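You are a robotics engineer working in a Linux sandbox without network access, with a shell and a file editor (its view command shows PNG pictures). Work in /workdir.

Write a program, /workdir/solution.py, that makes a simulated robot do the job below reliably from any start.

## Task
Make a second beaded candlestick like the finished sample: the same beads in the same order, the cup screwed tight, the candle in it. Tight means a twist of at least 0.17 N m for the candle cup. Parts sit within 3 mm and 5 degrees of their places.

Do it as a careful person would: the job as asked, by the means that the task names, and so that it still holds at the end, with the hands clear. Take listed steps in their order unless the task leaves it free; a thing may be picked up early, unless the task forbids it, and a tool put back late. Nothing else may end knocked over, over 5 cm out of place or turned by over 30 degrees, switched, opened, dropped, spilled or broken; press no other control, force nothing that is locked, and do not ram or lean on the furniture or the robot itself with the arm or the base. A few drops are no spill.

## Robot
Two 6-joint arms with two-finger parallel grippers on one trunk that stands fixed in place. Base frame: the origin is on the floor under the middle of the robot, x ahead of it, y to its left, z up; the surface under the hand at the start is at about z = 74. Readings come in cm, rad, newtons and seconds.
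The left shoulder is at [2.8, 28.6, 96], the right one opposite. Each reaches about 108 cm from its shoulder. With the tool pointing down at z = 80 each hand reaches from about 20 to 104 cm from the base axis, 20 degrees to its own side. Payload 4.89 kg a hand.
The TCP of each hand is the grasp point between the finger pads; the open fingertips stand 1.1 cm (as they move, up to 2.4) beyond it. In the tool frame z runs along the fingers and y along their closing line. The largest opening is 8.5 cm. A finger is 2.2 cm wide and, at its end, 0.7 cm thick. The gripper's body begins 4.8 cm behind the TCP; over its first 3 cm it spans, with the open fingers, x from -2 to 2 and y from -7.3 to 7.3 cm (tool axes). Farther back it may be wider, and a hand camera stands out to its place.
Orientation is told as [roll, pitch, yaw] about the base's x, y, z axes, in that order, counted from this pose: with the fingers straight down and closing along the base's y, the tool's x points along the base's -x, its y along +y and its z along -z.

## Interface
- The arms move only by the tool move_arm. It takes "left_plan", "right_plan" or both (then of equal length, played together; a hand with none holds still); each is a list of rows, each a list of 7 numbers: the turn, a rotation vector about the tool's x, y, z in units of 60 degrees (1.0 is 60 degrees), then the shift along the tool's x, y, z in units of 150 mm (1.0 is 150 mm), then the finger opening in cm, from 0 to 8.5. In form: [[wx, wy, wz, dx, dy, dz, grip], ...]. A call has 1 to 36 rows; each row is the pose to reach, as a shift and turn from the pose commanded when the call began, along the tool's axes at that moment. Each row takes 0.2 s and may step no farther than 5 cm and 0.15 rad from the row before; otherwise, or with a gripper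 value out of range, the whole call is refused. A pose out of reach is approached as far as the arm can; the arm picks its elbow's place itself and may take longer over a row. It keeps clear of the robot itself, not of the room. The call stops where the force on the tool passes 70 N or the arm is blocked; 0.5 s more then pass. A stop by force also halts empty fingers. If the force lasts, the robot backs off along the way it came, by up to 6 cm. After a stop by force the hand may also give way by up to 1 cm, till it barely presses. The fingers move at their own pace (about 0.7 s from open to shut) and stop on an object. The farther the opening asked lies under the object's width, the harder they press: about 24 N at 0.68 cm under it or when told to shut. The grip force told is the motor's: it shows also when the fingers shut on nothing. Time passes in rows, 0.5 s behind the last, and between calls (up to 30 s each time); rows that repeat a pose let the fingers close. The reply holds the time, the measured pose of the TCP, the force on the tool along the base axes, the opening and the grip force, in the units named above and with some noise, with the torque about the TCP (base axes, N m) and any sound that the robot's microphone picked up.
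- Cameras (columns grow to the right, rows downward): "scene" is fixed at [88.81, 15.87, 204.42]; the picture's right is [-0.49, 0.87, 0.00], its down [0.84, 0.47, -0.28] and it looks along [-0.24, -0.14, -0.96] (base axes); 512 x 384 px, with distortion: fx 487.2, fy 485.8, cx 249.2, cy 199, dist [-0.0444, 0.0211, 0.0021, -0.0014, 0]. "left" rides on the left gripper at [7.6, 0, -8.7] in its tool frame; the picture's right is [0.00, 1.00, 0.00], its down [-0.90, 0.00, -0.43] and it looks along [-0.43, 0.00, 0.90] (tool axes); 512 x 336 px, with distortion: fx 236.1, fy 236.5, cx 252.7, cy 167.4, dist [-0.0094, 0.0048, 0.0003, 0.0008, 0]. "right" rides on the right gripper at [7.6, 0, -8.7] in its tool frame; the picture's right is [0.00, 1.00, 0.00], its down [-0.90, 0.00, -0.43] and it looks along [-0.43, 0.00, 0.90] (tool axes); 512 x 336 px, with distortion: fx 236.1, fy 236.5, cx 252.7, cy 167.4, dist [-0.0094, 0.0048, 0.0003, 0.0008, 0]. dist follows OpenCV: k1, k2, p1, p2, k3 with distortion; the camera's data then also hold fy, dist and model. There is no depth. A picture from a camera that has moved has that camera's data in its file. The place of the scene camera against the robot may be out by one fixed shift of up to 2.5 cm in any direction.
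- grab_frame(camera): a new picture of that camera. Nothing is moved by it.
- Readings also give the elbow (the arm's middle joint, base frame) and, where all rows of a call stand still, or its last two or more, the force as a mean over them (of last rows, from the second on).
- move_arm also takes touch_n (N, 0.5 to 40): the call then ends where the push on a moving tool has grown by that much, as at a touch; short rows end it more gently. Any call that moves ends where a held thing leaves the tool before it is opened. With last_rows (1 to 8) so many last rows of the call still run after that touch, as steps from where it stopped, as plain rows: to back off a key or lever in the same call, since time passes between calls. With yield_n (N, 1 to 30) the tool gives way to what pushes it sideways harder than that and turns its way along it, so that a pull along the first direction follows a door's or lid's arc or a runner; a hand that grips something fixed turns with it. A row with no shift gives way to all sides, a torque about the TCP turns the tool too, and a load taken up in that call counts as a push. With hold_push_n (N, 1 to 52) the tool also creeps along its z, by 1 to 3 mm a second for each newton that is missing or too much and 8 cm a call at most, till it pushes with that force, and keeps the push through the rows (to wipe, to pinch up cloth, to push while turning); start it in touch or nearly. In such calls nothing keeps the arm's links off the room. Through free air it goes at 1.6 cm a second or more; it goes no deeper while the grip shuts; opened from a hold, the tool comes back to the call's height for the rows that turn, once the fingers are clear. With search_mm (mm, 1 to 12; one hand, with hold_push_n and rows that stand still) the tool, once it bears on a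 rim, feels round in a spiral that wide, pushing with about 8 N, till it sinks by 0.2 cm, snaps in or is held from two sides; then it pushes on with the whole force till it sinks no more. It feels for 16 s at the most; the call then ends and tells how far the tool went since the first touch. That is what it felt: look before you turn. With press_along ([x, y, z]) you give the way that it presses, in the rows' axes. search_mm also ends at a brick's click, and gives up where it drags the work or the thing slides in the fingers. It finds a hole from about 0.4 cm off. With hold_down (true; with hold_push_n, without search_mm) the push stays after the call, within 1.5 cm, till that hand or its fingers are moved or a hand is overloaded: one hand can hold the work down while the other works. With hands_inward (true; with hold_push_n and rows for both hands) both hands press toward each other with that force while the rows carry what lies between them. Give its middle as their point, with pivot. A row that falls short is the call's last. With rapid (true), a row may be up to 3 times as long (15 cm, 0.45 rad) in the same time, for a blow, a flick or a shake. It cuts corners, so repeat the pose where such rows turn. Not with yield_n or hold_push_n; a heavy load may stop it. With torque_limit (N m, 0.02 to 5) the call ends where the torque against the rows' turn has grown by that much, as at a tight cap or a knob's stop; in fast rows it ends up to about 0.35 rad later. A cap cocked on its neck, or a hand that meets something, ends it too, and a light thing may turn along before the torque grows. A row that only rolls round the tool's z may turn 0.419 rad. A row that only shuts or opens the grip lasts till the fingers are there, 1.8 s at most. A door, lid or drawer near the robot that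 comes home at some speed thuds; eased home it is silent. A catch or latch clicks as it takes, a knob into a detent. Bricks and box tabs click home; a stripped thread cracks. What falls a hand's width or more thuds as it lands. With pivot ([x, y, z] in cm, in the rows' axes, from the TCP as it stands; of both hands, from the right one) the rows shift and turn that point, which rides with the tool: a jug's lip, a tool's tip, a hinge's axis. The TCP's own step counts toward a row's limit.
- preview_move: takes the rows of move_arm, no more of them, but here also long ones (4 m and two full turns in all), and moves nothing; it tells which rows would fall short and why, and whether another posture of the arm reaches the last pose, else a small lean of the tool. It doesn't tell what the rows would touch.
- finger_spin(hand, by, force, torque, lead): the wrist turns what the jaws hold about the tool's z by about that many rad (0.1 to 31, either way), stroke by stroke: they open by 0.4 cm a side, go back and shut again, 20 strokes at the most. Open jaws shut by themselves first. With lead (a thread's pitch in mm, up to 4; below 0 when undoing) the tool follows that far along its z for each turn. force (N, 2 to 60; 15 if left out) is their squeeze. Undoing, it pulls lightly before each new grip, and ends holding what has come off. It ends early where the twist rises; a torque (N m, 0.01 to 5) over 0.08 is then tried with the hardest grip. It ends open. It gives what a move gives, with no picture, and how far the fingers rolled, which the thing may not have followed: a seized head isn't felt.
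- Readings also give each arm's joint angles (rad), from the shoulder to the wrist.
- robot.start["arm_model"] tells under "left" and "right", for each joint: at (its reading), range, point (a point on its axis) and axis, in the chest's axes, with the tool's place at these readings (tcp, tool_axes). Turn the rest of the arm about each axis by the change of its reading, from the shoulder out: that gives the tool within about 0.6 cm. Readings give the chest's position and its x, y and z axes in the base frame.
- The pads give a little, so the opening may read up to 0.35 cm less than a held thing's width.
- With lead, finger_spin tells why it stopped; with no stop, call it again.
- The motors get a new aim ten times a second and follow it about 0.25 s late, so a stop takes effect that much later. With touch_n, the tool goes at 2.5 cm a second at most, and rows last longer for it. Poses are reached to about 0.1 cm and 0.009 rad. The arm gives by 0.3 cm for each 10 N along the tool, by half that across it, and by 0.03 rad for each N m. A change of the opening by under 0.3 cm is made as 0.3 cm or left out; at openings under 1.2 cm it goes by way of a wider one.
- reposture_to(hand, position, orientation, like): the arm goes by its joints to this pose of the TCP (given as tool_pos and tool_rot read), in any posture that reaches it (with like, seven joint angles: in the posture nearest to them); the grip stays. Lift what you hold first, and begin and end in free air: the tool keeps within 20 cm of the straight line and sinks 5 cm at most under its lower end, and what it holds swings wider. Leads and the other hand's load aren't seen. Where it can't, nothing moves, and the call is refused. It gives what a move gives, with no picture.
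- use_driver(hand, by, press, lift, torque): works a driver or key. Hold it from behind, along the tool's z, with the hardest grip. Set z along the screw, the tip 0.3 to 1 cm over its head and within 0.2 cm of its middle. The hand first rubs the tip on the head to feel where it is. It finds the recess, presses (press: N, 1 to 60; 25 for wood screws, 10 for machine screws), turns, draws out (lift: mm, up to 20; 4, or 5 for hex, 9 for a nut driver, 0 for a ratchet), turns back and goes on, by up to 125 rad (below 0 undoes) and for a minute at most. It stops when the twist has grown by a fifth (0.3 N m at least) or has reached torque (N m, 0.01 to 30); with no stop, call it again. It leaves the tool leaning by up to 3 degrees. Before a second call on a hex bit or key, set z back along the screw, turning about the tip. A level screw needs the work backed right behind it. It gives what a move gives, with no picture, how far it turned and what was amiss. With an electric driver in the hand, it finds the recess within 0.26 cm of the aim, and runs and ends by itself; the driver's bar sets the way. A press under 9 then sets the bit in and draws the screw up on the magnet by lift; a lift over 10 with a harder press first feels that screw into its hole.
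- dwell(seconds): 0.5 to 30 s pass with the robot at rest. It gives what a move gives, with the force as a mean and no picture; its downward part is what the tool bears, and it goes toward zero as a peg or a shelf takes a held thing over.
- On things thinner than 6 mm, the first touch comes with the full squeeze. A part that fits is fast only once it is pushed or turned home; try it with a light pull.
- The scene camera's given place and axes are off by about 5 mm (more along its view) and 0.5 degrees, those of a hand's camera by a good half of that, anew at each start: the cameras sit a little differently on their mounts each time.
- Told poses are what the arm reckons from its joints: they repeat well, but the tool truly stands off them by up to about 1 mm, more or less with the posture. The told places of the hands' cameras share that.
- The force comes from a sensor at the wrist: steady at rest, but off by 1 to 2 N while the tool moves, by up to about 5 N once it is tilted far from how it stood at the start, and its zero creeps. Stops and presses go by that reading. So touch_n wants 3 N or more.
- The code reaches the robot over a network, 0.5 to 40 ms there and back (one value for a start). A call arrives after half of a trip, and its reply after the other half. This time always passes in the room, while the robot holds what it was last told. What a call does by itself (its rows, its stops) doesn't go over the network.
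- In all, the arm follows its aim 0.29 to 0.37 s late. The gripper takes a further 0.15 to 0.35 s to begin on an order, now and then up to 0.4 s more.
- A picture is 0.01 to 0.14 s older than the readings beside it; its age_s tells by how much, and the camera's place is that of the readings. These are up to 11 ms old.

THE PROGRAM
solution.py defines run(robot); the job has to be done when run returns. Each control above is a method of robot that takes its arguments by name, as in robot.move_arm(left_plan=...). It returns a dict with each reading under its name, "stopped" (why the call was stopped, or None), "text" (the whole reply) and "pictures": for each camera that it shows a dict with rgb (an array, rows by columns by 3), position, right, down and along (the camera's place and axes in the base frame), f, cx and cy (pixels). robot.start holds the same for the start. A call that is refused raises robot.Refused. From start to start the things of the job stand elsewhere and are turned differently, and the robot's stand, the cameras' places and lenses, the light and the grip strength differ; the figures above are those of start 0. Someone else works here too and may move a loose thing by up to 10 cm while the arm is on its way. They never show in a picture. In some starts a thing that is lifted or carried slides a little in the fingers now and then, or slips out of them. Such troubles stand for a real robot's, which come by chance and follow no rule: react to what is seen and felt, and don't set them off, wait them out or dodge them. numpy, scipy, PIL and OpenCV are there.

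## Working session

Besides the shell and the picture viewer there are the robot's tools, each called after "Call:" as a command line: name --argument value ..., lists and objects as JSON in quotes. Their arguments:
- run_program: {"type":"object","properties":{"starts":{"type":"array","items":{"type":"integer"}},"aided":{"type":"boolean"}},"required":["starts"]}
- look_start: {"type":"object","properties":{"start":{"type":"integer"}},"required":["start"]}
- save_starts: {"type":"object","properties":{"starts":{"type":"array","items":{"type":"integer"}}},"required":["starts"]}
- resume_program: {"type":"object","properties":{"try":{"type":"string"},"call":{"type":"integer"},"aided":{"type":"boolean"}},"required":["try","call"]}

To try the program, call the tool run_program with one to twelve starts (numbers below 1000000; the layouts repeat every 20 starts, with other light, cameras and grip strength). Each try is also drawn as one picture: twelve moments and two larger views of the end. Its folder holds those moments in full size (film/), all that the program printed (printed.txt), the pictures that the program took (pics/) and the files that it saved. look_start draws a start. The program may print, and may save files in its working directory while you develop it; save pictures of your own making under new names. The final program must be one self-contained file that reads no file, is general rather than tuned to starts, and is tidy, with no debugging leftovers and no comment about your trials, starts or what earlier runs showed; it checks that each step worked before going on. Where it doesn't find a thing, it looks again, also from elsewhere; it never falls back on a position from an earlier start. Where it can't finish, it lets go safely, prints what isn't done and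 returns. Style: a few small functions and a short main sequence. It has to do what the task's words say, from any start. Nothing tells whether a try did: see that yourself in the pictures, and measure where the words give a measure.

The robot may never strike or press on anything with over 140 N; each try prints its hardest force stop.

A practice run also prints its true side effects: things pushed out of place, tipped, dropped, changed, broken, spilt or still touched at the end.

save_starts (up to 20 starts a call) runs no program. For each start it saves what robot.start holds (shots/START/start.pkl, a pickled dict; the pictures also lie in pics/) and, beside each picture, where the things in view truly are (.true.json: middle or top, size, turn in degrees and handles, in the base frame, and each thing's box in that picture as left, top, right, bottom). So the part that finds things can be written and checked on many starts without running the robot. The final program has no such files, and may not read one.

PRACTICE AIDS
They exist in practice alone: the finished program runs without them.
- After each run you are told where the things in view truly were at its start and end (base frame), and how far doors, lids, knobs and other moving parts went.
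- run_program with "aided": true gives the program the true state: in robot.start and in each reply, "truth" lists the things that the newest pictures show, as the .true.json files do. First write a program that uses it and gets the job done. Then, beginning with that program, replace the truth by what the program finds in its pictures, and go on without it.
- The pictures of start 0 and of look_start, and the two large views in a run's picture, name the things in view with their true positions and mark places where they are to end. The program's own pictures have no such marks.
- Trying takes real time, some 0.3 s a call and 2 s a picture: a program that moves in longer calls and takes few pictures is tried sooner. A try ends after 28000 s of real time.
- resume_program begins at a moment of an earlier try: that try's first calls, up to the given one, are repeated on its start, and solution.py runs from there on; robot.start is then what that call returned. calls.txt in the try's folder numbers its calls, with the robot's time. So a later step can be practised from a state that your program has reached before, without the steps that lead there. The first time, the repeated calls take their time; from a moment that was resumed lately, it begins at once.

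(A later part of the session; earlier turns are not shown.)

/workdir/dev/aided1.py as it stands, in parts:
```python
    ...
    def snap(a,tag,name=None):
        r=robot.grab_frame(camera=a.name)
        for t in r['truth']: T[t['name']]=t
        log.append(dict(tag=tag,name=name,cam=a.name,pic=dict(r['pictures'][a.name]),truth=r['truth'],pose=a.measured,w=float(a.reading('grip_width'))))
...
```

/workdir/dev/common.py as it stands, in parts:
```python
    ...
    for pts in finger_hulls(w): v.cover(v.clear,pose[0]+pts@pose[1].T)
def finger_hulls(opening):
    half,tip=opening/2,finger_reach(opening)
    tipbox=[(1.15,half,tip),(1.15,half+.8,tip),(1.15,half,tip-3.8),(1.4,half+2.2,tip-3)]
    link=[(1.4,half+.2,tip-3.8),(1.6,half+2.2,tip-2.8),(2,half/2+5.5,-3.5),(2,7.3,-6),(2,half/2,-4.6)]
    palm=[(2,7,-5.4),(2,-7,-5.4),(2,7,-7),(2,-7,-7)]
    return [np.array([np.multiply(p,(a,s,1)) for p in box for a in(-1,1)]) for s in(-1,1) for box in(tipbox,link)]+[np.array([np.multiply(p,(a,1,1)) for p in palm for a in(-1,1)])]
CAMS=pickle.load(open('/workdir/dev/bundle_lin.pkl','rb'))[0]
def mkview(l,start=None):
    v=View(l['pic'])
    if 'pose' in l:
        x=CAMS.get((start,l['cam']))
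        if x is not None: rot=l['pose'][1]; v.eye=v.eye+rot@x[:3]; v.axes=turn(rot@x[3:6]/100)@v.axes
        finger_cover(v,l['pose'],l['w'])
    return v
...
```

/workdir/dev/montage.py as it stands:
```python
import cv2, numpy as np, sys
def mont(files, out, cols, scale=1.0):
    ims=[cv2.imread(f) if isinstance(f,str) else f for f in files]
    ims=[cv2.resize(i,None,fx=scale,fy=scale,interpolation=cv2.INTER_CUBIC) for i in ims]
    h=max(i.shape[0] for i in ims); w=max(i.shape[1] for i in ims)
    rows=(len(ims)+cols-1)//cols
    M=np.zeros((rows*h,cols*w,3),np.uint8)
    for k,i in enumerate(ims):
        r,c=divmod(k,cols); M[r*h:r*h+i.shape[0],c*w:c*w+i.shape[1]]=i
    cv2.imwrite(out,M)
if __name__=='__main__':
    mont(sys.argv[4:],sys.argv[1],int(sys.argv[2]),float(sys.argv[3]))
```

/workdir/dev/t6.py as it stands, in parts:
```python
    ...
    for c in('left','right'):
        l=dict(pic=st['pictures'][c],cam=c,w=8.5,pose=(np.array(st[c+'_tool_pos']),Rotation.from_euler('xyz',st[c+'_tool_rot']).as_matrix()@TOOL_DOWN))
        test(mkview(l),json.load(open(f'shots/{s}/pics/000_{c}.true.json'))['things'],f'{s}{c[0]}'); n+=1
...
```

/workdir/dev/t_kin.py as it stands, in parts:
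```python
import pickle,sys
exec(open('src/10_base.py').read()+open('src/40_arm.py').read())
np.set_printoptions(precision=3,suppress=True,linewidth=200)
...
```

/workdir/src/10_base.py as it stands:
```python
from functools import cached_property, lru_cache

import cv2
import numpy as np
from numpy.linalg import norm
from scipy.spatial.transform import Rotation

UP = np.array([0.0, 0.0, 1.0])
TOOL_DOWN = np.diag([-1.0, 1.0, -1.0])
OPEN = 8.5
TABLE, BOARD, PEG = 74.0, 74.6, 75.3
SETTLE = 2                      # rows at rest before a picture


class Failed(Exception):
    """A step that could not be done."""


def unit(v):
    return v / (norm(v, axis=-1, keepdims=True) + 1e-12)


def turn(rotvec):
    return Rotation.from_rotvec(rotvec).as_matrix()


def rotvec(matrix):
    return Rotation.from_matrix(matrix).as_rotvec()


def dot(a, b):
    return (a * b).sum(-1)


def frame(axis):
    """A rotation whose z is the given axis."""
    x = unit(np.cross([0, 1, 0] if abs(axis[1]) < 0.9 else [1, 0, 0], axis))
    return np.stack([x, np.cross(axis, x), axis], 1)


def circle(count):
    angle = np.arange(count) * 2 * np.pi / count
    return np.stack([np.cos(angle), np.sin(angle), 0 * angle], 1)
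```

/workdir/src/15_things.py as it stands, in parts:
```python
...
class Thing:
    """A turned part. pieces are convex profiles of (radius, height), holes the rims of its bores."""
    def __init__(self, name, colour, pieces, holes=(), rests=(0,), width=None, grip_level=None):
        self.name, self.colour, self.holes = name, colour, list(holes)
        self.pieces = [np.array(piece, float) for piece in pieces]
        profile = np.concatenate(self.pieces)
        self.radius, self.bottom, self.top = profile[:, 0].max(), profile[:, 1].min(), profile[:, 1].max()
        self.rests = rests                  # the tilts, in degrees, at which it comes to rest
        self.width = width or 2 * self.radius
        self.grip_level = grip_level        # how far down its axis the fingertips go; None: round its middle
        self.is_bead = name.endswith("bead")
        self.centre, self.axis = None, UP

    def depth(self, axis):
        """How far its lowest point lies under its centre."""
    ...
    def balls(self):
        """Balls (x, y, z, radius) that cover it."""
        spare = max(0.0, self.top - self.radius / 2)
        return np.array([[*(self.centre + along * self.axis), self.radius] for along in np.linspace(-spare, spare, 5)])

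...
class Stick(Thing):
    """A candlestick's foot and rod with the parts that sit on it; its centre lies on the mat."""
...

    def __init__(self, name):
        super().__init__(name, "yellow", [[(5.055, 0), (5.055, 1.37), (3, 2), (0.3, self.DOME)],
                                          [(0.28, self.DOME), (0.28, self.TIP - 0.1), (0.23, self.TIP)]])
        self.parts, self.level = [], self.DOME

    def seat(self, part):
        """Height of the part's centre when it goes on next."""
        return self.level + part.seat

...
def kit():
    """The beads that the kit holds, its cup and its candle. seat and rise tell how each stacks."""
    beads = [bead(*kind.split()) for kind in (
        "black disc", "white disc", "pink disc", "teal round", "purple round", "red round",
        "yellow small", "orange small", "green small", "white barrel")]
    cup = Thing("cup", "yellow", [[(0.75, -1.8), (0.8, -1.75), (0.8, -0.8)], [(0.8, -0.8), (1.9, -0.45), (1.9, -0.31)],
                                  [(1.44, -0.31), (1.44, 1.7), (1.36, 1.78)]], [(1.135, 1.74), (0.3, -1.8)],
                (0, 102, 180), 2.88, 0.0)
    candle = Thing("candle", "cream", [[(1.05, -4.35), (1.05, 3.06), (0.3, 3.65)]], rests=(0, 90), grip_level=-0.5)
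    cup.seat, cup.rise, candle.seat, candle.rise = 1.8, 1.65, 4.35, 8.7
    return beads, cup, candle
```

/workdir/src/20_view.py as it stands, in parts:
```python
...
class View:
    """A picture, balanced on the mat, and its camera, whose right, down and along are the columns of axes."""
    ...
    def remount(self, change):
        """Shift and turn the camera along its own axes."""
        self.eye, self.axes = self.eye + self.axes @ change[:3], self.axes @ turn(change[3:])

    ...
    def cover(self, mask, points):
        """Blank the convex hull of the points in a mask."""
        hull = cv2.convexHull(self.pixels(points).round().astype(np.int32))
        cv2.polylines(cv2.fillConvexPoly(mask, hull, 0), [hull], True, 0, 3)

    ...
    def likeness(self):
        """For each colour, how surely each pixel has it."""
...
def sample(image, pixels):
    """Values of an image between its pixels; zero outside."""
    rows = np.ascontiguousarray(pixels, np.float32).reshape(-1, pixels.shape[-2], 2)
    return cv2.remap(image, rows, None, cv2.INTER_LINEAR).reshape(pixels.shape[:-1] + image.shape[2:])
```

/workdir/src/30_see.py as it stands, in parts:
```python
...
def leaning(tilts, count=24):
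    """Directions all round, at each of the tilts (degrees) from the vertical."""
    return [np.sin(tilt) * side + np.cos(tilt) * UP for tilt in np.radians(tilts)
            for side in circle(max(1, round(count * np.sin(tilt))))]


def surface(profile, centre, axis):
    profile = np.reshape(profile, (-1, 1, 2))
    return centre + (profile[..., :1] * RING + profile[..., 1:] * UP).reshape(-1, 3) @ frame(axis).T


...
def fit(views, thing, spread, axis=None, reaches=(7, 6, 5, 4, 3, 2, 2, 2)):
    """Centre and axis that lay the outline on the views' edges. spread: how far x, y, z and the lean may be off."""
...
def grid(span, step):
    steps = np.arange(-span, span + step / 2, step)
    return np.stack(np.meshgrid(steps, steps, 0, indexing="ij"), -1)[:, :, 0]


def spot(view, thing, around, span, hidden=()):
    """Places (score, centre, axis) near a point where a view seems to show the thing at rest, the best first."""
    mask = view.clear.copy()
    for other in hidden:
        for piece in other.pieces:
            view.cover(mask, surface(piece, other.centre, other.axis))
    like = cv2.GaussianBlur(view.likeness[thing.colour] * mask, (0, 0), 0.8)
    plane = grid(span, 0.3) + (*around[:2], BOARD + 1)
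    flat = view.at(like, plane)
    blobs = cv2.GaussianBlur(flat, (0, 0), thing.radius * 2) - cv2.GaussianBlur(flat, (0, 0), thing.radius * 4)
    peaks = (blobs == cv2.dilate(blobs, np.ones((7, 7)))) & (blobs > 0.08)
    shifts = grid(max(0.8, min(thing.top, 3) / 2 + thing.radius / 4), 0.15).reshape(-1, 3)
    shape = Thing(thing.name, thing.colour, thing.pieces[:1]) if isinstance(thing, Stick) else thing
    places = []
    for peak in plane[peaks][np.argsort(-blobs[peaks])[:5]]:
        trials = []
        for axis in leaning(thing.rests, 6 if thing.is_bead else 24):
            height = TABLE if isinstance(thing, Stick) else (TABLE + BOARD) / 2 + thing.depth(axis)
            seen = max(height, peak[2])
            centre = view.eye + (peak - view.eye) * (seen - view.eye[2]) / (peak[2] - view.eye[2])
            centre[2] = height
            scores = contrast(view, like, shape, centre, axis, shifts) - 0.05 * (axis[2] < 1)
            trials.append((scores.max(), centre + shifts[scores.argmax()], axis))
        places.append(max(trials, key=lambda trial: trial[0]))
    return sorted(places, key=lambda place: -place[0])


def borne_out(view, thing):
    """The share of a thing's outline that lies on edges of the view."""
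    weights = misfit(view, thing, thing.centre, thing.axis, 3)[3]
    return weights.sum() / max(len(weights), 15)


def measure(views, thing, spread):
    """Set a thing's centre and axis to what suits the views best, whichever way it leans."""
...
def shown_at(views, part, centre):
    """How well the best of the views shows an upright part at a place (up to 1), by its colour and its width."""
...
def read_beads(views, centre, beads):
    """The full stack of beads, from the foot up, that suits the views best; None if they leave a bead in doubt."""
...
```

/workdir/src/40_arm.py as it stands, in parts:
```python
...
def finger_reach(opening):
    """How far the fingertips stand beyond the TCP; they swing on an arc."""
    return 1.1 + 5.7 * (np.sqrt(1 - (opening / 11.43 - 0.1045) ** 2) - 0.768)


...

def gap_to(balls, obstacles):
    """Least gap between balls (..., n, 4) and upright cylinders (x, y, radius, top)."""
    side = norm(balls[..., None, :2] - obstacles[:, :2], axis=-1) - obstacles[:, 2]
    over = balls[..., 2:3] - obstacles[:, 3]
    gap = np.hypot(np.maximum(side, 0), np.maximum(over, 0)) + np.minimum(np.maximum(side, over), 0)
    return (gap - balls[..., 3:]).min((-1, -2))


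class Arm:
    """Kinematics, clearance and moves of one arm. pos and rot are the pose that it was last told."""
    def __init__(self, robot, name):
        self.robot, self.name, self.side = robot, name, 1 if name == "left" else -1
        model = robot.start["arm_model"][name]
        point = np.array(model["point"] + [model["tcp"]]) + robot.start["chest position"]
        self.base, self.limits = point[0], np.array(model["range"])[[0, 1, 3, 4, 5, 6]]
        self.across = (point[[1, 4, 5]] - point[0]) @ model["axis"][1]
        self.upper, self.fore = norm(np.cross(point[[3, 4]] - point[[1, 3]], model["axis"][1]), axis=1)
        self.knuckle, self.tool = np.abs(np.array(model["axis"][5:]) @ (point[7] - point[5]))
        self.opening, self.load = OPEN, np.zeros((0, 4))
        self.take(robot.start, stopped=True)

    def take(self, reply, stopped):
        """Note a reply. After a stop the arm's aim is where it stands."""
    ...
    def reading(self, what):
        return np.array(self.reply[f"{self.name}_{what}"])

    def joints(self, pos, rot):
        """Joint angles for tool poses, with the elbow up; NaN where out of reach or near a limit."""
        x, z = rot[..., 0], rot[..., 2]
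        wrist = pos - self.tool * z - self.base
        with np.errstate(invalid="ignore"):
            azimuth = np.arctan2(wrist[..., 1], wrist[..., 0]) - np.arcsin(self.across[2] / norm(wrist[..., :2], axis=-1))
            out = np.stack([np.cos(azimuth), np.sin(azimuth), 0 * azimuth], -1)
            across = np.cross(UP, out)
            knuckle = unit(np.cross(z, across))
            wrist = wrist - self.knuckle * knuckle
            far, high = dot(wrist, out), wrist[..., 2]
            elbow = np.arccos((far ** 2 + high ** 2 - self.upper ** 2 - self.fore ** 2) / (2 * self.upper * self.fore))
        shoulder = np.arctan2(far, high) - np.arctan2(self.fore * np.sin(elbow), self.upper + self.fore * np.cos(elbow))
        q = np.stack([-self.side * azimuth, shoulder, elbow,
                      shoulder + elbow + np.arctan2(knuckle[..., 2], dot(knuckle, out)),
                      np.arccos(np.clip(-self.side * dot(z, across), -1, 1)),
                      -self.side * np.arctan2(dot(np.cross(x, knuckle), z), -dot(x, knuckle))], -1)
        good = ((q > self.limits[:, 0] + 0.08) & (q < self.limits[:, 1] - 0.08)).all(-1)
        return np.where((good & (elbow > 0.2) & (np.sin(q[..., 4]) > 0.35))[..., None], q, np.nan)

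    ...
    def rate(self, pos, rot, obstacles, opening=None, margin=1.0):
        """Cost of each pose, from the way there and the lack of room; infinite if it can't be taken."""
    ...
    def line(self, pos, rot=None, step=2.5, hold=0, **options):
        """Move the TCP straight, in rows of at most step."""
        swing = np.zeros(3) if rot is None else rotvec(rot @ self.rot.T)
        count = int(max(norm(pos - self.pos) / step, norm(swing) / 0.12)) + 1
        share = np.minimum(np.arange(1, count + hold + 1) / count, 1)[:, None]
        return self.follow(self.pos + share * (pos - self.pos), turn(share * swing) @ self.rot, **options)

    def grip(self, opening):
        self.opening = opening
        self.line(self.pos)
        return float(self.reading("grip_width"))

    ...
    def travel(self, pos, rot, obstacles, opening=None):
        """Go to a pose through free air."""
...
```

View /workdir/view/a.png

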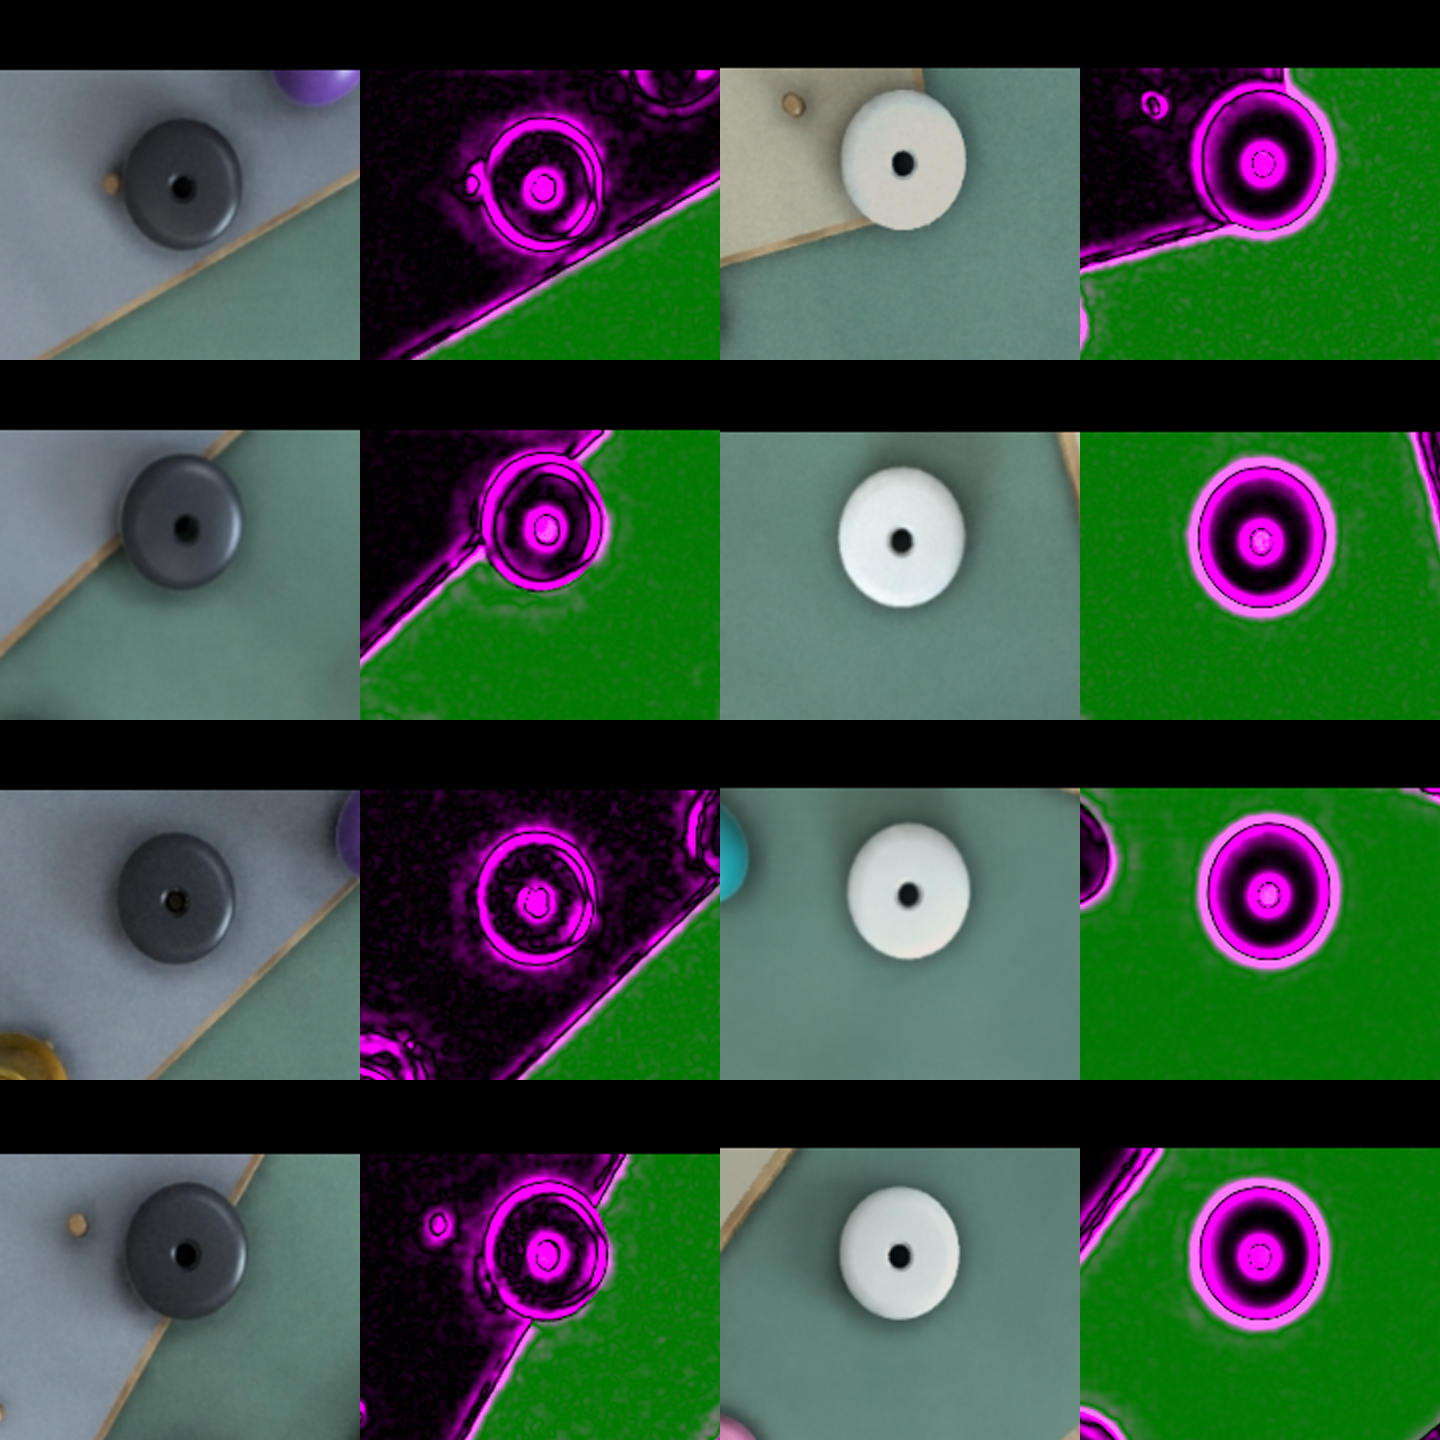

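```bash
cd /workdir && python3 - <<'EOF'
import re
def sub(path, old, new):
    s=open(path).read(); assert s.count(old)==1,(path,old,s.count(old)); open(path,'w').write(s.replace(old,new))
sub('src/10_base.py','''def dot(a, b):''','''def swing(a, b):
    """The least rotation that turns the direction a to b."""
    axis = np.cross(a, b)
    return turn(unit(axis) * np.arctan2(norm(axis), a @ b))


def apart(a, b):
    """Distance across the table."""
    return norm((a - b)[..., :2], axis=-1)


def dot(a, b):''')
sub('src/10_base.py','''    return np.stack([np.cos(angle), np.sin(angle), 0 * angle], 1)

''','''    return np.stack([np.cos(angle), np.sin(angle), 0 * angle], 1)
''')
sub('src/15_things.py','''        self.centre, self.axis = None, UP

    def depth''','''        self.centre, self.axis, self.score = None, UP, 0.0      # score: how surely it was seen there

    def depth''')
sub('src/15_things.py','''    def __init__(self, name):
        super().__init__(name, "yellow", [[(5.055, 0), (5.055, 1.37), (3, 2), (0.3, self.DOME)],
                                          [(0.28, self.DOME), (0.28, self.TIP - 0.1), (0.23, self.TIP)]])
''','''    def __init__(self, name, stem=0.28, top=TIP):
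        super().__init__(name, "yellow", [[(5.055, 0), (5.055, 1.37), (3, 2), (0.3, self.DOME)],
                                          [(stem, self.DOME), (stem, top - 0.1), (stem - 0.05, top)]])
''')
sub('src/15_things.py','[(0.75, -1.8), (0.8, -1.75), (0.8, -0.8)], [(0.8, -0.8), (1.9, -0.45)','[(0.7, -1.8), (0.75, -1.75), (0.75, -0.8)], [(0.75, -0.8), (1.9, -0.45)')
sub('src/30_see.py','''def spot(view, thing, around, span, hidden=()):
    """Places (score, centre, axis) near a point where a view seems to show the thing at rest, the best first."""
    mask = view.clear.copy()
    for other in hidden:
        for piece in other.pieces:
            view.cover(mask, surface(piece, other.centre, other.axis))
    like = cv2.GaussianBlur(view.likeness[thing.colour] * mask, (0, 0), 0.8)
''','''def without(view, things, first=0):
    """The view's clear pixels, less those of the things, from the given piece of each on."""
    mask = view.clear.copy()
    for thing in things:
        for piece in thing.pieces[first:]:
            view.cover(mask, surface(piece, thing.centre, thing.axis))
    return mask


def spot(view, thing, around, span, sticks=()):
    """Places (score, centre, axis) near a point where a view seems to show the thing at rest, the best first."""
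    mask = without(view, sticks, 0 if thing.colour in ("yellow", "orange", "cream", "white", "black") else 1)
    like = cv2.GaussianBlur(view.likeness[thing.colour] * mask, (0, 0), 0.8)
''')
sub('src/40_arm.py','''def gap_to(''','''def finger_hulls(opening):
    """Convex clouds in the tool frame that cover what the hand's camera sees of the hand."""
    half, tip = opening / 2, finger_reach(opening)
    pad = [(1.15, half, tip), (1.15, half + 0.8, tip), (1.15, half, tip - 3.8), (1.4, half + 2.2, tip - 3)]
    link = [(1.4, half + 0.2, tip - 3.8), (1.6, half + 2.2, tip - 2.8), (2, half / 2 + 5.5, -3.5), (2, 7.3, -6),
            (2, half / 2, -4.6)]
    palm = [(2, y, z) for y in (-7, 7) for z in (-5.4, -7)]
    return [np.concatenate([np.multiply(cloud, (x, y, 1)) for x in (-1, 1)]) for y in (-1, 1) for cloud in (pad, link, palm)]


def gap_to(''')
sub('src/40_arm.py','''        self.opening, self.load = OPEN, np.zeros((0, 4))
        self.take(robot.start, stopped=True)
''','''        self.opening, self.mount = OPEN, None       # mount: the camera's error, once it is known
        self.take(robot.start, stopped=True)
        self.release()
''')
sub('src/40_arm.py','''    def joints(self, pos, rot):''','''    def snap(self):
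        """A view from the hand's camera, with the fingers blanked."""
        view = View(self.robot.grab_frame(camera=self.name)["pictures"][self.name])
        if self.mount is not None:
            view.remount(self.mount)
        pos, rot = self.measured
        for cloud in finger_hulls(self.reading("grip_width")):
            view.cover(view.clear, pos + cloud @ rot.T)
        return view

    def hold(self, part):
        """Note how a part sits in the hand: its centre (offset) and its axis (stem) in the tool frame."""
        pos, rot = self.measured
        self.held, self.offset, self.stem = part, (part.centre - pos) @ rot, part.axis @ rot
        self.load = part.balls()
        self.load[:, :3] = (self.load[:, :3] - pos) @ rot

    def carry_along(self):
        """Put the held part where the hand now has it."""
        pos, rot = self.measured
        self.held.centre, self.held.axis = pos + rot @ self.offset, rot @ self.stem

    def release(self):
        self.held, self.load = None, np.zeros((0, 4))

    def grips(self, part):
        return abs(self.reading("grip_width") - part.width + 0.1) < 0.35 and self.reading("grasp_force") > 5

    def joints(self, pos, rot):''')
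EOF
cat > src/50_bench.py <<'EOF'


# ---------------------------------------------------------------- the table

YAWS = turn(np.radians(np.arange(0, 360, 7.5))[:, None] * UP)
STANCES = np.array([swing(UP, lean) @ yaw @ TOOL_DOWN for lean in leaning((0, 15, 30, 45)) for yaw in YAWS[::2]])
WIDE, NEAR, SIDE, AHEAD = (-2, 0, 33), (6, 0, 8), (-3, 0, 13), (0, 0, 4.5)     # a view's target in the tool frame
VIVID = ("red", "orange", "pink", "purple", "teal", "green")


def lookouts(scene):
    """Points all over the mat, which the scene camera shows; the first two lie in the middles of its halves."""
    plane = grid(75, 1) + (65, 10, TABLE)
    mat = cv2.morphologyEx(np.uint8(scene.at(scene.likeness["mat"], plane) > 0.5), cv2.MORPH_OPEN, np.ones((5, 5)))
    if mat.sum() < 300:
        raise Failed("the mat is not in sight")
    points = plane[mat > 0]
    axes = np.linalg.svd(points - points.mean(0), full_matrices=False)[2]
    middle = np.percentile(points @ axes.T, (1, 99), axis=0).mean(0)
    return [(middle + (along, across, 0)) @ axes for along, across in
            ((-18, 0), (18, 0), (0, 0), (-32, -14), (-32, 14), (0, 18), (32, 14), (32, -14), (0, -18))]


def on_mat(view, centre, radius):
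    """Whether mat shows round a place."""
    rings = np.concatenate([circle(24) * (radius + more) for more in (2, 5, 8)]) + (*centre[:2], TABLE)
    return view.at(view.likeness["mat"], rings).mean() > 0.06


def vividness(view, centre):
    """How much bright colour stands over a foot."""
    heights = np.linspace(Stick.DOME, Stick.TIP, 40)[:, None]
    return view.at(sum(view.likeness[colour] for colour in VIVID), centre + heights * UP + 0.7 * circle(8)[:, None]).mean()


class Bench:
    """The table as it was last seen, and the arm that is at work on it."""

    def __init__(self, robot):
        self.arms = [Arm(robot, name) for name in ("left", "right")]
        self.arm, self.wide = self.arms[0], None
        self.beads, self.cup, self.candle = kit()
        self.loose = self.beads + [self.cup, self.candle]
        self.sticks = self.stick, self.sample = Stick("foot"), Stick("sample", 1.95, 28)
        self.lookouts = []

    def obstacles(self, *skip):
        """Cylinders that the arm at work keeps clear of. Till the sticks are found, one covers all the table."""
        cylinders = [(*arm.pos[:2], 12, 150) for arm in self.arms if arm is not self.arm]
        if self.stick.centre is None:
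            return np.array(cylinders + [(0, 0, 200, TABLE + self.sample.top)])
        return np.array(cylinders + [cylinder for thing in [*self.sticks, *self.loose] for cylinder in (
            () if thing.centre is None or thing in skip or thing is self.arm.held else thing.cylinders())])

    def park(self):
        """Draw the arm at work back and up, to its own side."""
        arm = self.arm
        azimuth = arm.azimuth(self.lookouts[2]) + arm.side * 0.9
        arm.travel(arm.base + turn(azimuth * UP) @ (44, 0, 16), turn(azimuth * UP) @ TOOL_DOWN, self.obstacles())

    def use(self, arm):
        if arm is not self.arm:
            self.park()
            self.arm = arm

    def work_at(self, point, shunned=()):
        """Set the arm to work that best reaches a point and the stick; its camera is calibrated the first time."""
        self.use(min(self.arms, key=lambda arm: 6 * shunned.count(arm) + (arm is not self.arm) + max(
            apart(point, arm.base) - 5, apart(self.stick.centre, arm.base), 76)))
        if self.arm.mount is None:
            self.calibrate()

    def look(self, target, local, yaw=None, pitch=0):
        """A view with the target at a place in the tool frame: from above, or as near a yaw and pitch as can be."""
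        arm, places = self.arm, target - STANCES @ local
        off = np.arccos(np.minimum(-STANCES[:, 2, 2], 1))
        if yaw is not None:
            wanted = turn((arm.azimuth(target) + np.radians(yaw)) * UP) @ turn((0, -np.radians(pitch), 0)) @ TOOL_DOWN
            off = off / 2 * (pitch == 0) + norm(rotvec(STANCES @ wanted.T), axis=1)
        best = cheapest(arm.rate(places, STANCES, self.obstacles(), OPEN) + 3 * off, "pose to look from")
        arm.travel(places[best], STANCES[best], self.obstacles(), OPEN)
        return arm.snap()

    def look_at_side(self, stick, yaw):
        """A view of a stick from the side, and where it shows the foot."""
        view = self.look(stick.centre + 12 * UP, SIDE, yaw, 30)
        self.follow_sticks(view)
        foot = Thing(stick.name, stick.colour, stick.pieces[:1])
        foot.centre = stick.centre
        return view, fit([view], foot, (0.5, 0.5, 0.05, 0.001))[0]

    def find_sticks(self):
        """Look the mat over for the two brass feet. The one with bright colours over it is the sample."""
        views, feet = [], {False: [], True: []}
        for point in self.lookouts:
            self.use(min(self.arms, key=lambda arm: max(apart(point, arm.base), 70) + (arm is not self.arm)))
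            views.append(self.look(point, WIDE))
            for score, centre, _ in spot(views[-1], self.stick, point, 45):
                if score > 0.25 and on_mat(views[-1], centre, self.stick.radius):
                    feet[bool(vividness(views[-1], centre) > 0.15)].append((score, *centre))
            if len(views) > 1 and all(feet.values()):
                bare, full = (np.array(max(places)[1:]) for places in feet.values())
                if apart(bare, full) > 10:
                    self.stick.centre, self.sample.centre = bare, full
                    return [self.notice(view) for view in views]
        raise Failed("the bare foot and the sample were not both found")

    def follow_sticks(self, view):
        """Note where a stick now stands if the view shows that it was moved. Tells whether one was."""
        moved = False
        for stick, other in (self.sticks, self.sticks[::-1]):
            places = [centre for score, centre, _ in spot(view, stick, stick.centre, 16)
                      if score > 0.3 and apart(centre, stick.centre) < apart(centre, other.centre)]
            if places and apart(places[0], stick.centre) > 1.5:
                stick.centre, moved = places[0], True
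        return moved

    def calibrate(self):
        """Find the error of the hand camera's mount from five views of the stick."""
        for _ in range(4):
            views = []
            for yaw, pitch in ((0, 0), (0, -30), (-90, 0), (0, 30), (90, 0)):
                views.append(self.look(self.stick.centre + self.stick.top * UP, AHEAD, yaw, pitch))
                if self.follow_sticks(views[-1]):
                    break
            else:
                mount = calibrate(views, self.stick)
                if min(borne_out(view, self.stick) for view in views) > 0.4:
                    self.arm.mount = mount
                    return
        raise Failed("the foot could not be measured")

    def read_sample(self):
        """The sample's beads from the foot up, once two sides of it read alike."""
        self.work_at(self.sample.centre)
        readings = []
        for yaw in (0, -45, 45, -90, 90, 20, -20):
            view, centre = self.look_at_side(self.sample, yaw)
            readings.append(read_beads([view], centre, self.beads))
            if readings[-1] and readings[-1] in readings[:-1]:
                return readings[-1]
        raise Failed("the sample's beads could not be read")

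    def notice(self, view, ruled_out=()):
        """Bring the places of things up to date from a wide view. Each place goes to the part that suits it best."""
        self.wide, places = view, []
        self.follow_sticks(view)
        clear = without(view, self.sticks)
        for part in self.loose:
            if part.score and view.at(clear, part.centre + (part.radius + 0.5) * circle(12)).min() < 0.5:
                places.append((part.score, part, part.centre, part.axis))
            usual = 0.75 if part.is_bead and part.colour != "black" else 0.5
            places += [(score / usual * (1 if on_mat(view, centre, part.radius) else 0.6), part, centre, axis)
                       for score, centre, axis in spot(view, part, view.eye, 55, self.sticks)
                       if not any(other is part and apart(place, centre) < 2 for other, place in ruled_out)]
            part.score = 0.0
        for score, part, centre, axis in sorted(places, key=lambda place: -place[0]):
            taken = any(other.score and apart(other.centre, centre) < 1.8 for other in self.loose)
            if score > 0.4 and not part.score and not taken:
                part.score, part.centre, part.axis = score, centre, axis

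    def locate(self, part, shunned):
        """Look for a part, where it was and then all over the mat, till a near view bears it out. Gives that view."""
        ruled_out, points = [], [part.centre] * 2 * (part.centre is not None) + self.lookouts * 2
        for count, point in enumerate(points):
            yaw = 110 * (count + len(shunned)) or None
            target = part.centre if part.score else point
            self.work_at(target, shunned)
            self.notice(self.look(target, WIDE, yaw), ruled_out)
            if not part.score or apart(part.centre, target) > 12:
                continue
            view = self.look(part.centre + max(0, part.top * part.axis[2] - 1.5) * UP, NEAR, yaw)
            for score, part.centre, part.axis in spot(view, part, part.centre, 4, self.sticks)[:1]:
                measure([view], part, (0.4, 0.4, 0.3, 0.1))
                if score > 0.3 and borne_out(view, part) > 0.45:
                    return view
            ruled_out.append((part, part.centre))
            part.score = 0.0
        raise Failed(f"the {part.name} was not found")

    def free_places(self, near):
        """Places on bare mat, the best first: near a point, in easy reach and well away from tall things."""
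        points = grid(40, 2).reshape(-1, 3) + (*near[:2], TABLE)
        patch = np.concatenate([radius * circle(16) for radius in (1, 2.5, 4, 5)])
        mat = cv2.blur(self.wide.likeness["mat"], (5, 5)) * self.wide.clear
        points = points[self.wide.at(mat, points[:, None] + patch).min(1) > 0.5]
        tall = np.array([cylinder[:2] for cylinder in self.obstacles() if cylinder[3] > TABLE + 6])
        room = norm(points[:, None, :2] - tall, axis=-1).min(1)
        strain = np.abs(apart(points, self.arm.base) - 58)
        return points[np.argsort(apart(points, near) + 4 * np.maximum(strain - 18, 0) + 3 * np.maximum(18 - room, 0))]

    def shows_on_stick(self, part, height):
        """Whether a look from one side or another shows the part on the stick, with its centre at a height."""
        for yaw in (0, 60, -60):
            view, centre = self.look_at_side(self.stick, yaw)
            if shown_at([view], part, centre + height * UP) > 0.3:
                return True
        return False
EOF
cat > src/60_job.py <<'EOF'


# ---------------------------------------------------------------- handling

GRASPS = np.array([yaw @ turn((0, pitch, 0)) @ TOOL_DOWN
                   for yaw in YAWS for pitch in np.radians(np.arange(-60, 61, 7.5)) for _ in range(3)])
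ASIDE = np.resize((0, -0.55, 0.55), len(GRASPS))    # how far the pads' middle lies beside the point of contact
STEEPEST = np.radians(58)                           # the most that the hand can lean at the table
PLAY = 1.1                                          # how much wider than a part the fingers open
AIMS = ((6.5, 2.5, 3.0), (1.5, -1.0, 3.0))          # the stick's top from the held part's end, in the tool frame
SEARCH = np.concatenate([[(0, 0, 0)], 0.15 * circle(6), 0.3 * circle(12)])


def grasps(part, view):
    """TCP places and costs of all the grasps of a part; the view shows the boards and pegs under the fingertips."""
    axis = part.axis @ GRASPS
    if part.is_bead:
        axis = axis * np.where(axis[:, 2:] > 0, -1, 1)
    edge = ASIDE[:, None] + np.linspace(-1.1, 1.1, 5)
    overhang = -(edge * axis[:, :1]).min(1)
    level = 0 * overhang if part.is_bead else part.grip_level + overhang + 0.75 * np.maximum(-axis[:, 2], 0)
    contact = part.centre + level[:, None] * part.axis
    sides = np.outer((-1, 1), part.width / 2 + np.array([0.45, 0.85, 1.25])).reshape(-1, 1)
    tips = contact[:, None, None] + edge[..., None, None] * GRASPS[:, None, None, :, 0] + (
        sides * GRASPS[:, None, :, 1] + 0.5 * GRASPS[:, None, :, 2])[:, None]
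    under = tips * (1, 1, 0) + TABLE * UP
    floor = np.where(view.at(view.likeness["mat"], under) > 0.5, TABLE, BOARD)
    depth = np.minimum(0.5 + (tips[..., 2] - floor - 0.15).min((1, 2)) / -GRASPS[:, 2, 2], 0.75)
    pegs = view.at(view.likeness["wood"], under + (PEG - TABLE - 0.3) * UP).mean((1, 2))
    pitch, lean = np.arccos(np.minimum(-GRASPS[:, 2, 2], 1)), np.arccos(np.clip(-axis[:, 2], -1, 1))
    skew = np.abs(axis[:, 1])
    drop = np.maximum(part.bottom + overhang - depth * axis[:, 2] - level, 0)
    cost = (4 * (0.75 - depth) + 6 * np.maximum(0.3 - depth, 0) + 15 * pegs + 0.6 * np.abs(ASIDE) + 4 * skew + 2 * drop
            + pitch ** 2 + lean ** 2 + 3 * (pitch > 0.01) * (part.axis[2] == 1) + 3 * (lean > STEEPEST))
    rounded = part.is_bead and part.top > 0.75 * part.radius and part.top < part.radius
    cost[(skew > (0.6 if rounded else 0.15)) | (lean > 2)] = np.inf
    local = np.stack([ASIDE, 0 * ASIDE, np.maximum(depth, 0.3) - finger_reach(part.width)], 1)
    return contact + (GRASPS @ local[..., None])[..., 0], cost


def best_grasp(bench, part, view, failed):
    """The best grasp that the arm can come to and lift from, unlike those that failed: its rotation, place and start."""
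    places, cost = grasps(part, view)
    starts = places - (3.3 + part.top) * GRASPS[..., 2]
    for rot in failed:
        cost += 2 * np.maximum(0, np.abs(GRASPS[..., 1] @ rot[:, 1]) - 0.8) / 0.2
    some = np.argsort(cost)[:min(600, np.isfinite(cost).sum())]
    cost = cost[some] + sum(bench.arm.rate(poses[some], GRASPS[some], bench.obstacles(part), part.width + PLAY, 0.1)
                            for poses in (places, starts, places + 3 * UP)) / 2
    best = some[cheapest(cost, f"grasp of the {part.name}")]
    return GRASPS[best], places[best], starts[best]


def settle(part, slack):
    """Take a part that leans by less than slack degrees as upright, on the mat or a board if it is that near."""
    if part.axis[2] > np.cos(np.radians(slack)):
        part.axis, floor = UP, part.centre[2] + part.bottom
        nearest = min((TABLE, BOARD), key=lambda height: abs(height + 0.1 - floor))
        part.centre = part.centre + (nearest - floor) * UP * (abs(nearest + 0.1 - floor) < 0.3)


def pick_up(bench, part, shunned, failed):
    """Find a part, measure it from two places, grip it, see how it sits in the fingers and lift it."""
    views = [bench.locate(part, shunned)]
    arm, slack = bench.arm, 7 + 3 * len(failed)
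    for _ in range(3):
        settle(part, slack)
        rot, place, start = best_grasp(bench, part, views[0], failed)
        if len(views) > 1 and norm(start - arm.pos) < 1.5 and norm(rotvec(rot @ arm.rot.T)) < 0.3:
            break
        arm.travel(start, rot, bench.obstacles(), part.width + PLAY)
        views.append(arm.snap())
        measure(views, part, (0.3, 0.3, 0.3, 0.1))
        if min(borne_out(view, part) for view in views) < 0.4:
            raise Failed(f"the {part.name} is not where it was seen")
    else:
        settle(part, slack)
        rot, place, start = best_grasp(bench, part, views[0], failed)
        arm.travel(start, rot, bench.obstacles())
    failed.append(rot)
    arm.line(start, rot)
    arrived = arm.line(place, step=0.4, hold=1, touch_n=5) or norm(arm.pos - place) < 0.25
    if arrived:
        arm.grip(0)
    if not (arrived and arm.grips(part)):
        arm.grip(part.width + PLAY)
        arm.line(start)
        raise Failed(f"the {part.name} was not gripped")
    part.centre = part.centre - (part.centre - arm.measured[0]) @ rot[:, 1] * rot[:, 1]
    part.centre, part.axis = fit([arm.snap()], part, (0.12, 0.12, 0.04, 0.01))
    arm.hold(part)
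    arm.line(arm.pos + 3 * UP, step=1)


def let_go(arm, way):
    """Open the fingers a little and draw them back from the part."""
    part = arm.held
    arm.carry_along()
    arm.release()
    arm.grip(part.width + PLAY)
    arm.line(arm.pos - way * arm.rot[:, 2], step=1.5)


def set_down(bench):
    """Put the held part on a free place of the mat: upright if the grasp allows, else as it lay."""
    arm, part = bench.arm, bench.arm.held
    stem = -arm.stem if part.is_bead and arm.stem[2] > 0 else arm.stem
    rots = YAWS @ (swing(arm.rot @ stem, UP) @ arm.rot if -stem[2] > np.cos(STEEPEST + 0.07) else arm.rot)
    for point in bench.free_places(part.centre)[:40]:
        places = point + part.depth(rots[0] @ stem) * UP - rots @ arm.offset
        cost = sum(arm.rate(places + shift, rots, bench.obstacles(), part.width + PLAY, 0.1)
                   for shift in (0, 3 * UP, -(3.3 + part.top) * rots[..., 2]))
        if np.isfinite(cost).any():
            break
    else:
        raise Failed(f"no free place for the {part.name}")
    best = np.argmin(cost)
    arm.travel(places[best] + 3 * UP, rots[best], bench.obstacles())
    arm.line(places[best] + 0.8 * UP, step=0.5, touch_n=5) and arm.line(places[best] - 0.3 * UP, step=0.15, touch_n=3.5)
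    let_go(arm, 3.3 + part.top)


def aim(bench):
    """Hover over the stick, measure its top and the held part, and give the TCP's place at which the two meet."""
    arm, part, stick = bench.arm, bench.arm.held, bench.stick
    rots, end = YAWS @ TOOL_DOWN, arm.offset + part.bottom * arm.stem
    for attempt in range(4):
        top = stick.centre + stick.top * UP
        cost = sum(arm.rate(top - rots @ (end + shift), rots, bench.obstacles(stick)) for shift in (*AIMS, (0, 0, -3)))
        rot = rots[cheapest(cost + attempt * (rots[..., 0] @ arm.rot[:, 0]), "pose over the stick")]
        views = []
        for shift in AIMS:
            arm.travel(top - rot @ (end + shift), rot, bench.obstacles())
            views.append(arm.snap())
            arm.carry_along()
            part.centre, part.axis = fit(views[-1:], part, (0.04, 0.04, 0.2, 0.03))
            views[-1].clear = without(views[-1], [part])
            if bench.follow_sticks(views[-1]):
                break
        else:
            centre, axis = fit(views, stick, (0.4, 0.4, 0.05, 0.005))
            if min(borne_out(view, stick) for view in views) > 0.35:
                stick.centre = (centre + stick.top * axis) * (1, 1, 0) + TABLE * UP
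                arm.hold(part)
                if part.axis[2] < np.cos(np.radians(8)):
                    raise Failed(f"the {part.name} has turned in the fingers")
                return stick.centre + stick.top * UP - arm.rot @ (arm.offset + part.bottom * arm.stem)
    raise Failed("the stick could not be measured")


def feel(arm, meet, depth):
    """Let the held part down to a depth under a place, or till it touches. Gives the depth that it came to."""
    arm.line(meet * (1, 1, 0) + arm.pos * UP, hold=1)
    arm.line(meet + 0.5 * UP, step=0.4, touch_n=4) and arm.line(meet - depth * UP, step=0.15, hold=1, touch_n=4)
    if not arm.grips(arm.held):
        raise Failed(f"the {arm.held.name} slipped out of the fingers")
    return meet[2] - arm.measured[0][2]


def feel_on(arm, meet, depth, enough):
    """Try place after place round the aim till the held part sinks deep enough."""
    for offset in SEARCH:
        if feel(arm, meet + offset, depth) > enough:
            return
        arm.line(arm.pos + 0.6 * UP)
    arm.line(arm.pos + 2.5 * UP)
    raise Failed(f"the {arm.held.name} did not go on")


def thread_bead(bench, meet):
    """Put the bead on the rod, take it down as far as the hand can go and let it slide home."""
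    arm, stick = bench.arm, bench.stick
    feel_on(arm, meet, 1.3, 0.9)
    way = min(stick.top - stick.level - 0.2, 5.5)
    arm.line(arm.pos + (meet[2] - way - arm.pos[2]) * UP, step=0.4, touch_n=6)
    let_go(arm, way + 3)


def screw_cup(bench, meet):
    """Set the cup on the rod's end, which it is once it sinks deeper than beside its hole, and screw it tight."""
    arm = bench.arm
    rim = feel(arm, meet + 0.55 * arm.rot[:, 1], 1.0)
    arm.line(arm.pos + 0.6 * UP)
    feel_on(arm, meet, rim + 0.9, rim + 0.22)
    arm.release()
    tight = False
    for _ in range(4):
        reply = arm.robot.finger_spin(hand=arm.name, by=31, force=15, torque=0.33, lead=1.0)
        arm.take(reply, stopped=True)
        tight = "rose to the torque" in reply["text"]
        if tight:
            break
    arm.grip(bench.cup.width + 2)
    arm.line(arm.pos + 5 * UP, step=1.5)
    if not tight:
        raise Failed("the cup did not come tight")


def set_candle(bench, meet):
    """Lower the candle into the cup till it stands on the cup's floor."""
    arm = bench.arm
    feel_on(arm, meet, 2.5, 1.5)
    let_go(arm, 6.5)


def recover(bench):
    """After a step that failed: set down what is still held, or note where it was lost."""
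    arm = bench.arm
    if arm.held and arm.grips(arm.held):
        set_down(bench)
    elif arm.held:
        arm.carry_along()
        arm.held.centre[2], arm.held.score = TABLE + 1, 0.0
        arm.release()


def add(bench, part, put_on):
    """Fetch a part and put it on the stick, till it is seen to sit there. One that isn't upright is stood up first."""
    shunned, failed = [], []
    for _ in range(10):
        try:
            recover(bench)
            pick_up(bench, part, shunned, failed)
            if bench.arm.rot[2, 2] > -0.999 or bench.arm.stem[2] > -0.995:
                continue
            put_on(bench, aim(bench))
            if bench.shows_on_stick(part, bench.stick.seat(part)):
                bench.loose.remove(part)
                return bench.stick.add(part)
            part.centre, part.score = bench.stick.centre, 0.0
        except Failed as trouble:
            print(f"Trying again: {trouble}.")
            shunned.append(bench.arm)
    raise Failed(f"the {part.name} is not on the stick")


def run(robot):
    bench = Bench(robot)
    try:
        bench.lookouts = lookouts(View(robot.start["pictures"]["scene"]))
        bench.use(bench.arms[1])
        bench.find_sticks()
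        for part in bench.read_sample():
            add(bench, part, thread_bead)
        add(bench, bench.cup, screw_cup)
        add(bench, bench.candle, set_candle)
        print("Done.")
    except Failed as trouble:
        print(f"Not done: {trouble}.")
    recover(bench)
    bench.park()
EOF
python3 - <<'EOF'
def sub(path, old, new):
    s=open(path).read(); assert s.count(old)==1,(path,old,s.count(old)); open(path,'w').write(s.replace(old,new))
sub('/workdir/src/10_base.py','''def unit(v):''','''def cheapest(costs, what):
    if not np.isfinite(costs).any():
        raise Failed(f"no {what}")
    return np.argmin(costs)


def unit(v):''')
sub('/workdir/src/40_arm.py','''    def joints(self, pos, rot):''','''    def azimuth(self, point):
        return np.arctan2(point[1] - self.base[1], point[0] - self.base[0])

    def joints(self, pos, rot):''')
sub('/workdir/dev/common.py','''def finger_hulls(opening):''','''def finger_hulls_old(opening):''')
EOF
cat > dev/t9.py <<'EOF'
from common import *
# lookouts + foot classification + notice
class R: pass
for s in list(range(0,20))+list(range(300,320))+list(range(420,440)):
    st=pickle.load(open(f'shots/{s}/start.pkl','rb')); T={t['name']:t for t in json.load(open(f'shots/{s}/pics/000_scene.true.json'))['things']}
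    L=lookouts(View(st['pictures']['scene']))
    f=np.array(T['bare candlestick foot']['centre']) if 'bare candlestick foot' in T else L[2]*np.nan
    print(s,L[2][:2].round(),(L[2]-f)[:2].round(),round(np.degrees(np.arctan2(*(L[1]-L[0])[1::-1]))%180),end=' | ')
print()
rows=[]
def views():
    for d in sorted(glob.glob('runs/006*')):
        for l in pickle.load(open(d+'/log.pkl','rb')):
            if l['tag']=='survey': yield mkview(l),l['truth'],d[-3:]+l['cam'][0]
    for s in list(range(300,320))+list(range(420,440)):
        st=pickle.load(open(f'shots/{s}/start.pkl','rb'))
        for c in('left','right'):
            l=dict(pic=st['pictures'][c],cam=c,w=8.5,pose=(np.array(st[c+'_tool_pos']),Rotation.from_euler('xyz',st[c+'_tool_rot']).as_matrix()@TOOL_DOWN))
            yield mkview(l),json.load(open(f'shots/{s}/pics/000_{c}.true.json'))['things'],f'{s}{c[0]}'
out={}
for v,truth,tag in views():
    for sc,c,_ in spot(v,Stick('f'),v.eye,55):
        if sc<.15: continue
        n=[t['name'][:4] for t in truth if 'stick' in t['name'] and apart(np.array(t['centre']),c)<2]
        out.setdefault(n[0] if n else 'false',[]).append((sc,vividness(v,c),on_mat(v,c,5)))
for k,r in out.items(): r=np.array(r); print(k,len(r),np.percentile(r,[0,5,50,95,100],axis=0).T.round(2).tolist())
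EOF
python3 dev/t9.py
```

```text
0 [ 70. -10.] [ 7. -3.] 43 | 1 [48. 37.] [6. 0.] 79 | 2 [ 69. -10.] [ 4. -9.] 41 | 3 [68. -2.] [ 0. -1.] 48 | 4 [69. 14.] [ 8. -5.] 41 | 5 [65.  2.] [ 2. -4.] 50 | 6 [68. -7.] [ 7. -8.] 43 | 7 [ 70. -11.] [ 8. -9.] 43 | 8 [51. 38.] [4. 1.] 89 | 9 [74.  0.] [ 4. -7.] 44 | 10 [71. 11.] [ 2. -0.] 32 | 11 [72.  8.] [ 0. -2.] 39 | 12 [74. -2.] [ 1. -2.] 39 | 13 [65. -2.] [ 4. -3.] 34 | 14 [ 67. -12.] [ 8. -8.] 47 | 15 [ 65. -12.] [ 2. -3.] 35 | 16 [74. -1.] [-2.  0.] 55 | 17 [79.  0.] [-0. -3.] 43 | 18 [70. -6.] [  8. -11.] 38 | 19 [ 67. -14.] [ 8. -6.] 39 | 300 [ 68. -12.] [ 5. -5.] 42 | 301 [46. 40.] [4. 3.] 78 | 302 [67. -7.] [ 2. -5.] 36 | 303 [69. -3.] [ 2. -2.] 42 | 304 [70. 12.] [ 9. -7.] 43 | 305 [66.  1.] [ 3. -5.] 48 | 306 [64. -5.] [ 3. -6.] 45 | 307 [68. -9.] [ 6. -7.] 44 | 308 [50. 37.] [3. 1.] 88 | 309 [76.  1.] [ 5. -6.] 51 | 310 [73. 10.] [ 5. -2.] 42 | 311 [74. 10.] [2. 0.] 45 | 312 [75. -4.] [ 2. -3.] 41 | 313 [65. -4.] [ 4. -5.] 49 | 314 [ 63. -13.] [ 4. -9.] 48 | 315 [ 67. -14.] [ 4. -5.] 44 | 316 [75.  1.] [-1.  3.] 29 | 317 [79.  3.] [-1.  0.] 37 | 318 [21.  8.] [-41.   3.] 42 | 319 [ 65. -11.] [ 6. -3.] 32 | 420 [72. -7.] [ 8. -0.] 41 | 421 [44. 38.] [2. 1.] 89 | 422 [69. -9.] [ 4. -8.] 41 | 423 [69. -1.] [1. 0.] 49 | 424 [71. 12.] [10. -7.] 39 | 425 [65.  3.] [ 1. -4.] 41 | 426 [63. -1.] [ 2. -2.] 43 | 427 [ 69. -10.] [ 7. -8.] 44 | 428 [52. 36.] [ 4. -0.] 89 | 429 [74.  3.] [ 4. -4.] 40 | 430 [71.  8.] [ 3. -3.] 43 | 431 [71. 10.] [-1.  1.] 49 | 432 [76. -2.] [ 3. -1.] 39 | 433 [67. -4.] [ 6. -5.] 35 | 434 [ 66. -15.] [  7. -11.] 40 | 435 [ 69. -19.] [  6. -10.] 45 | 436 [ 77. -15.] [  1. -14.] 51 | 437 [81.  1.] [ 2. -2.] 43 | 438 [63.  9.] [1. 4.] 25 | 439 [ 63. -11.] [ 4. -2.] 35 | 
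bare 89 [[0.32, 0.44, 0.68, 0.84, 0.85], [0.0, 0.0, 0.01, 0.05, 0.08], [1.0, 1.0, 1.0, 1.0, 1.0]]
false 52 [[0.15, 0.16, 0.22, 0.44, 0.55], [0.0, 0.0, 0.0, 0.2, 0.45], [0.0, 0.0, 1.0, 1.0, 1.0]]
fini 60 [[0.16, 0.21, 0.55, 0.68, 0.69], [0.0, 0.0, 0.52, 0.54, 0.55], [1.0, 1.0, 1.0, 1.0, 1.0]]
```

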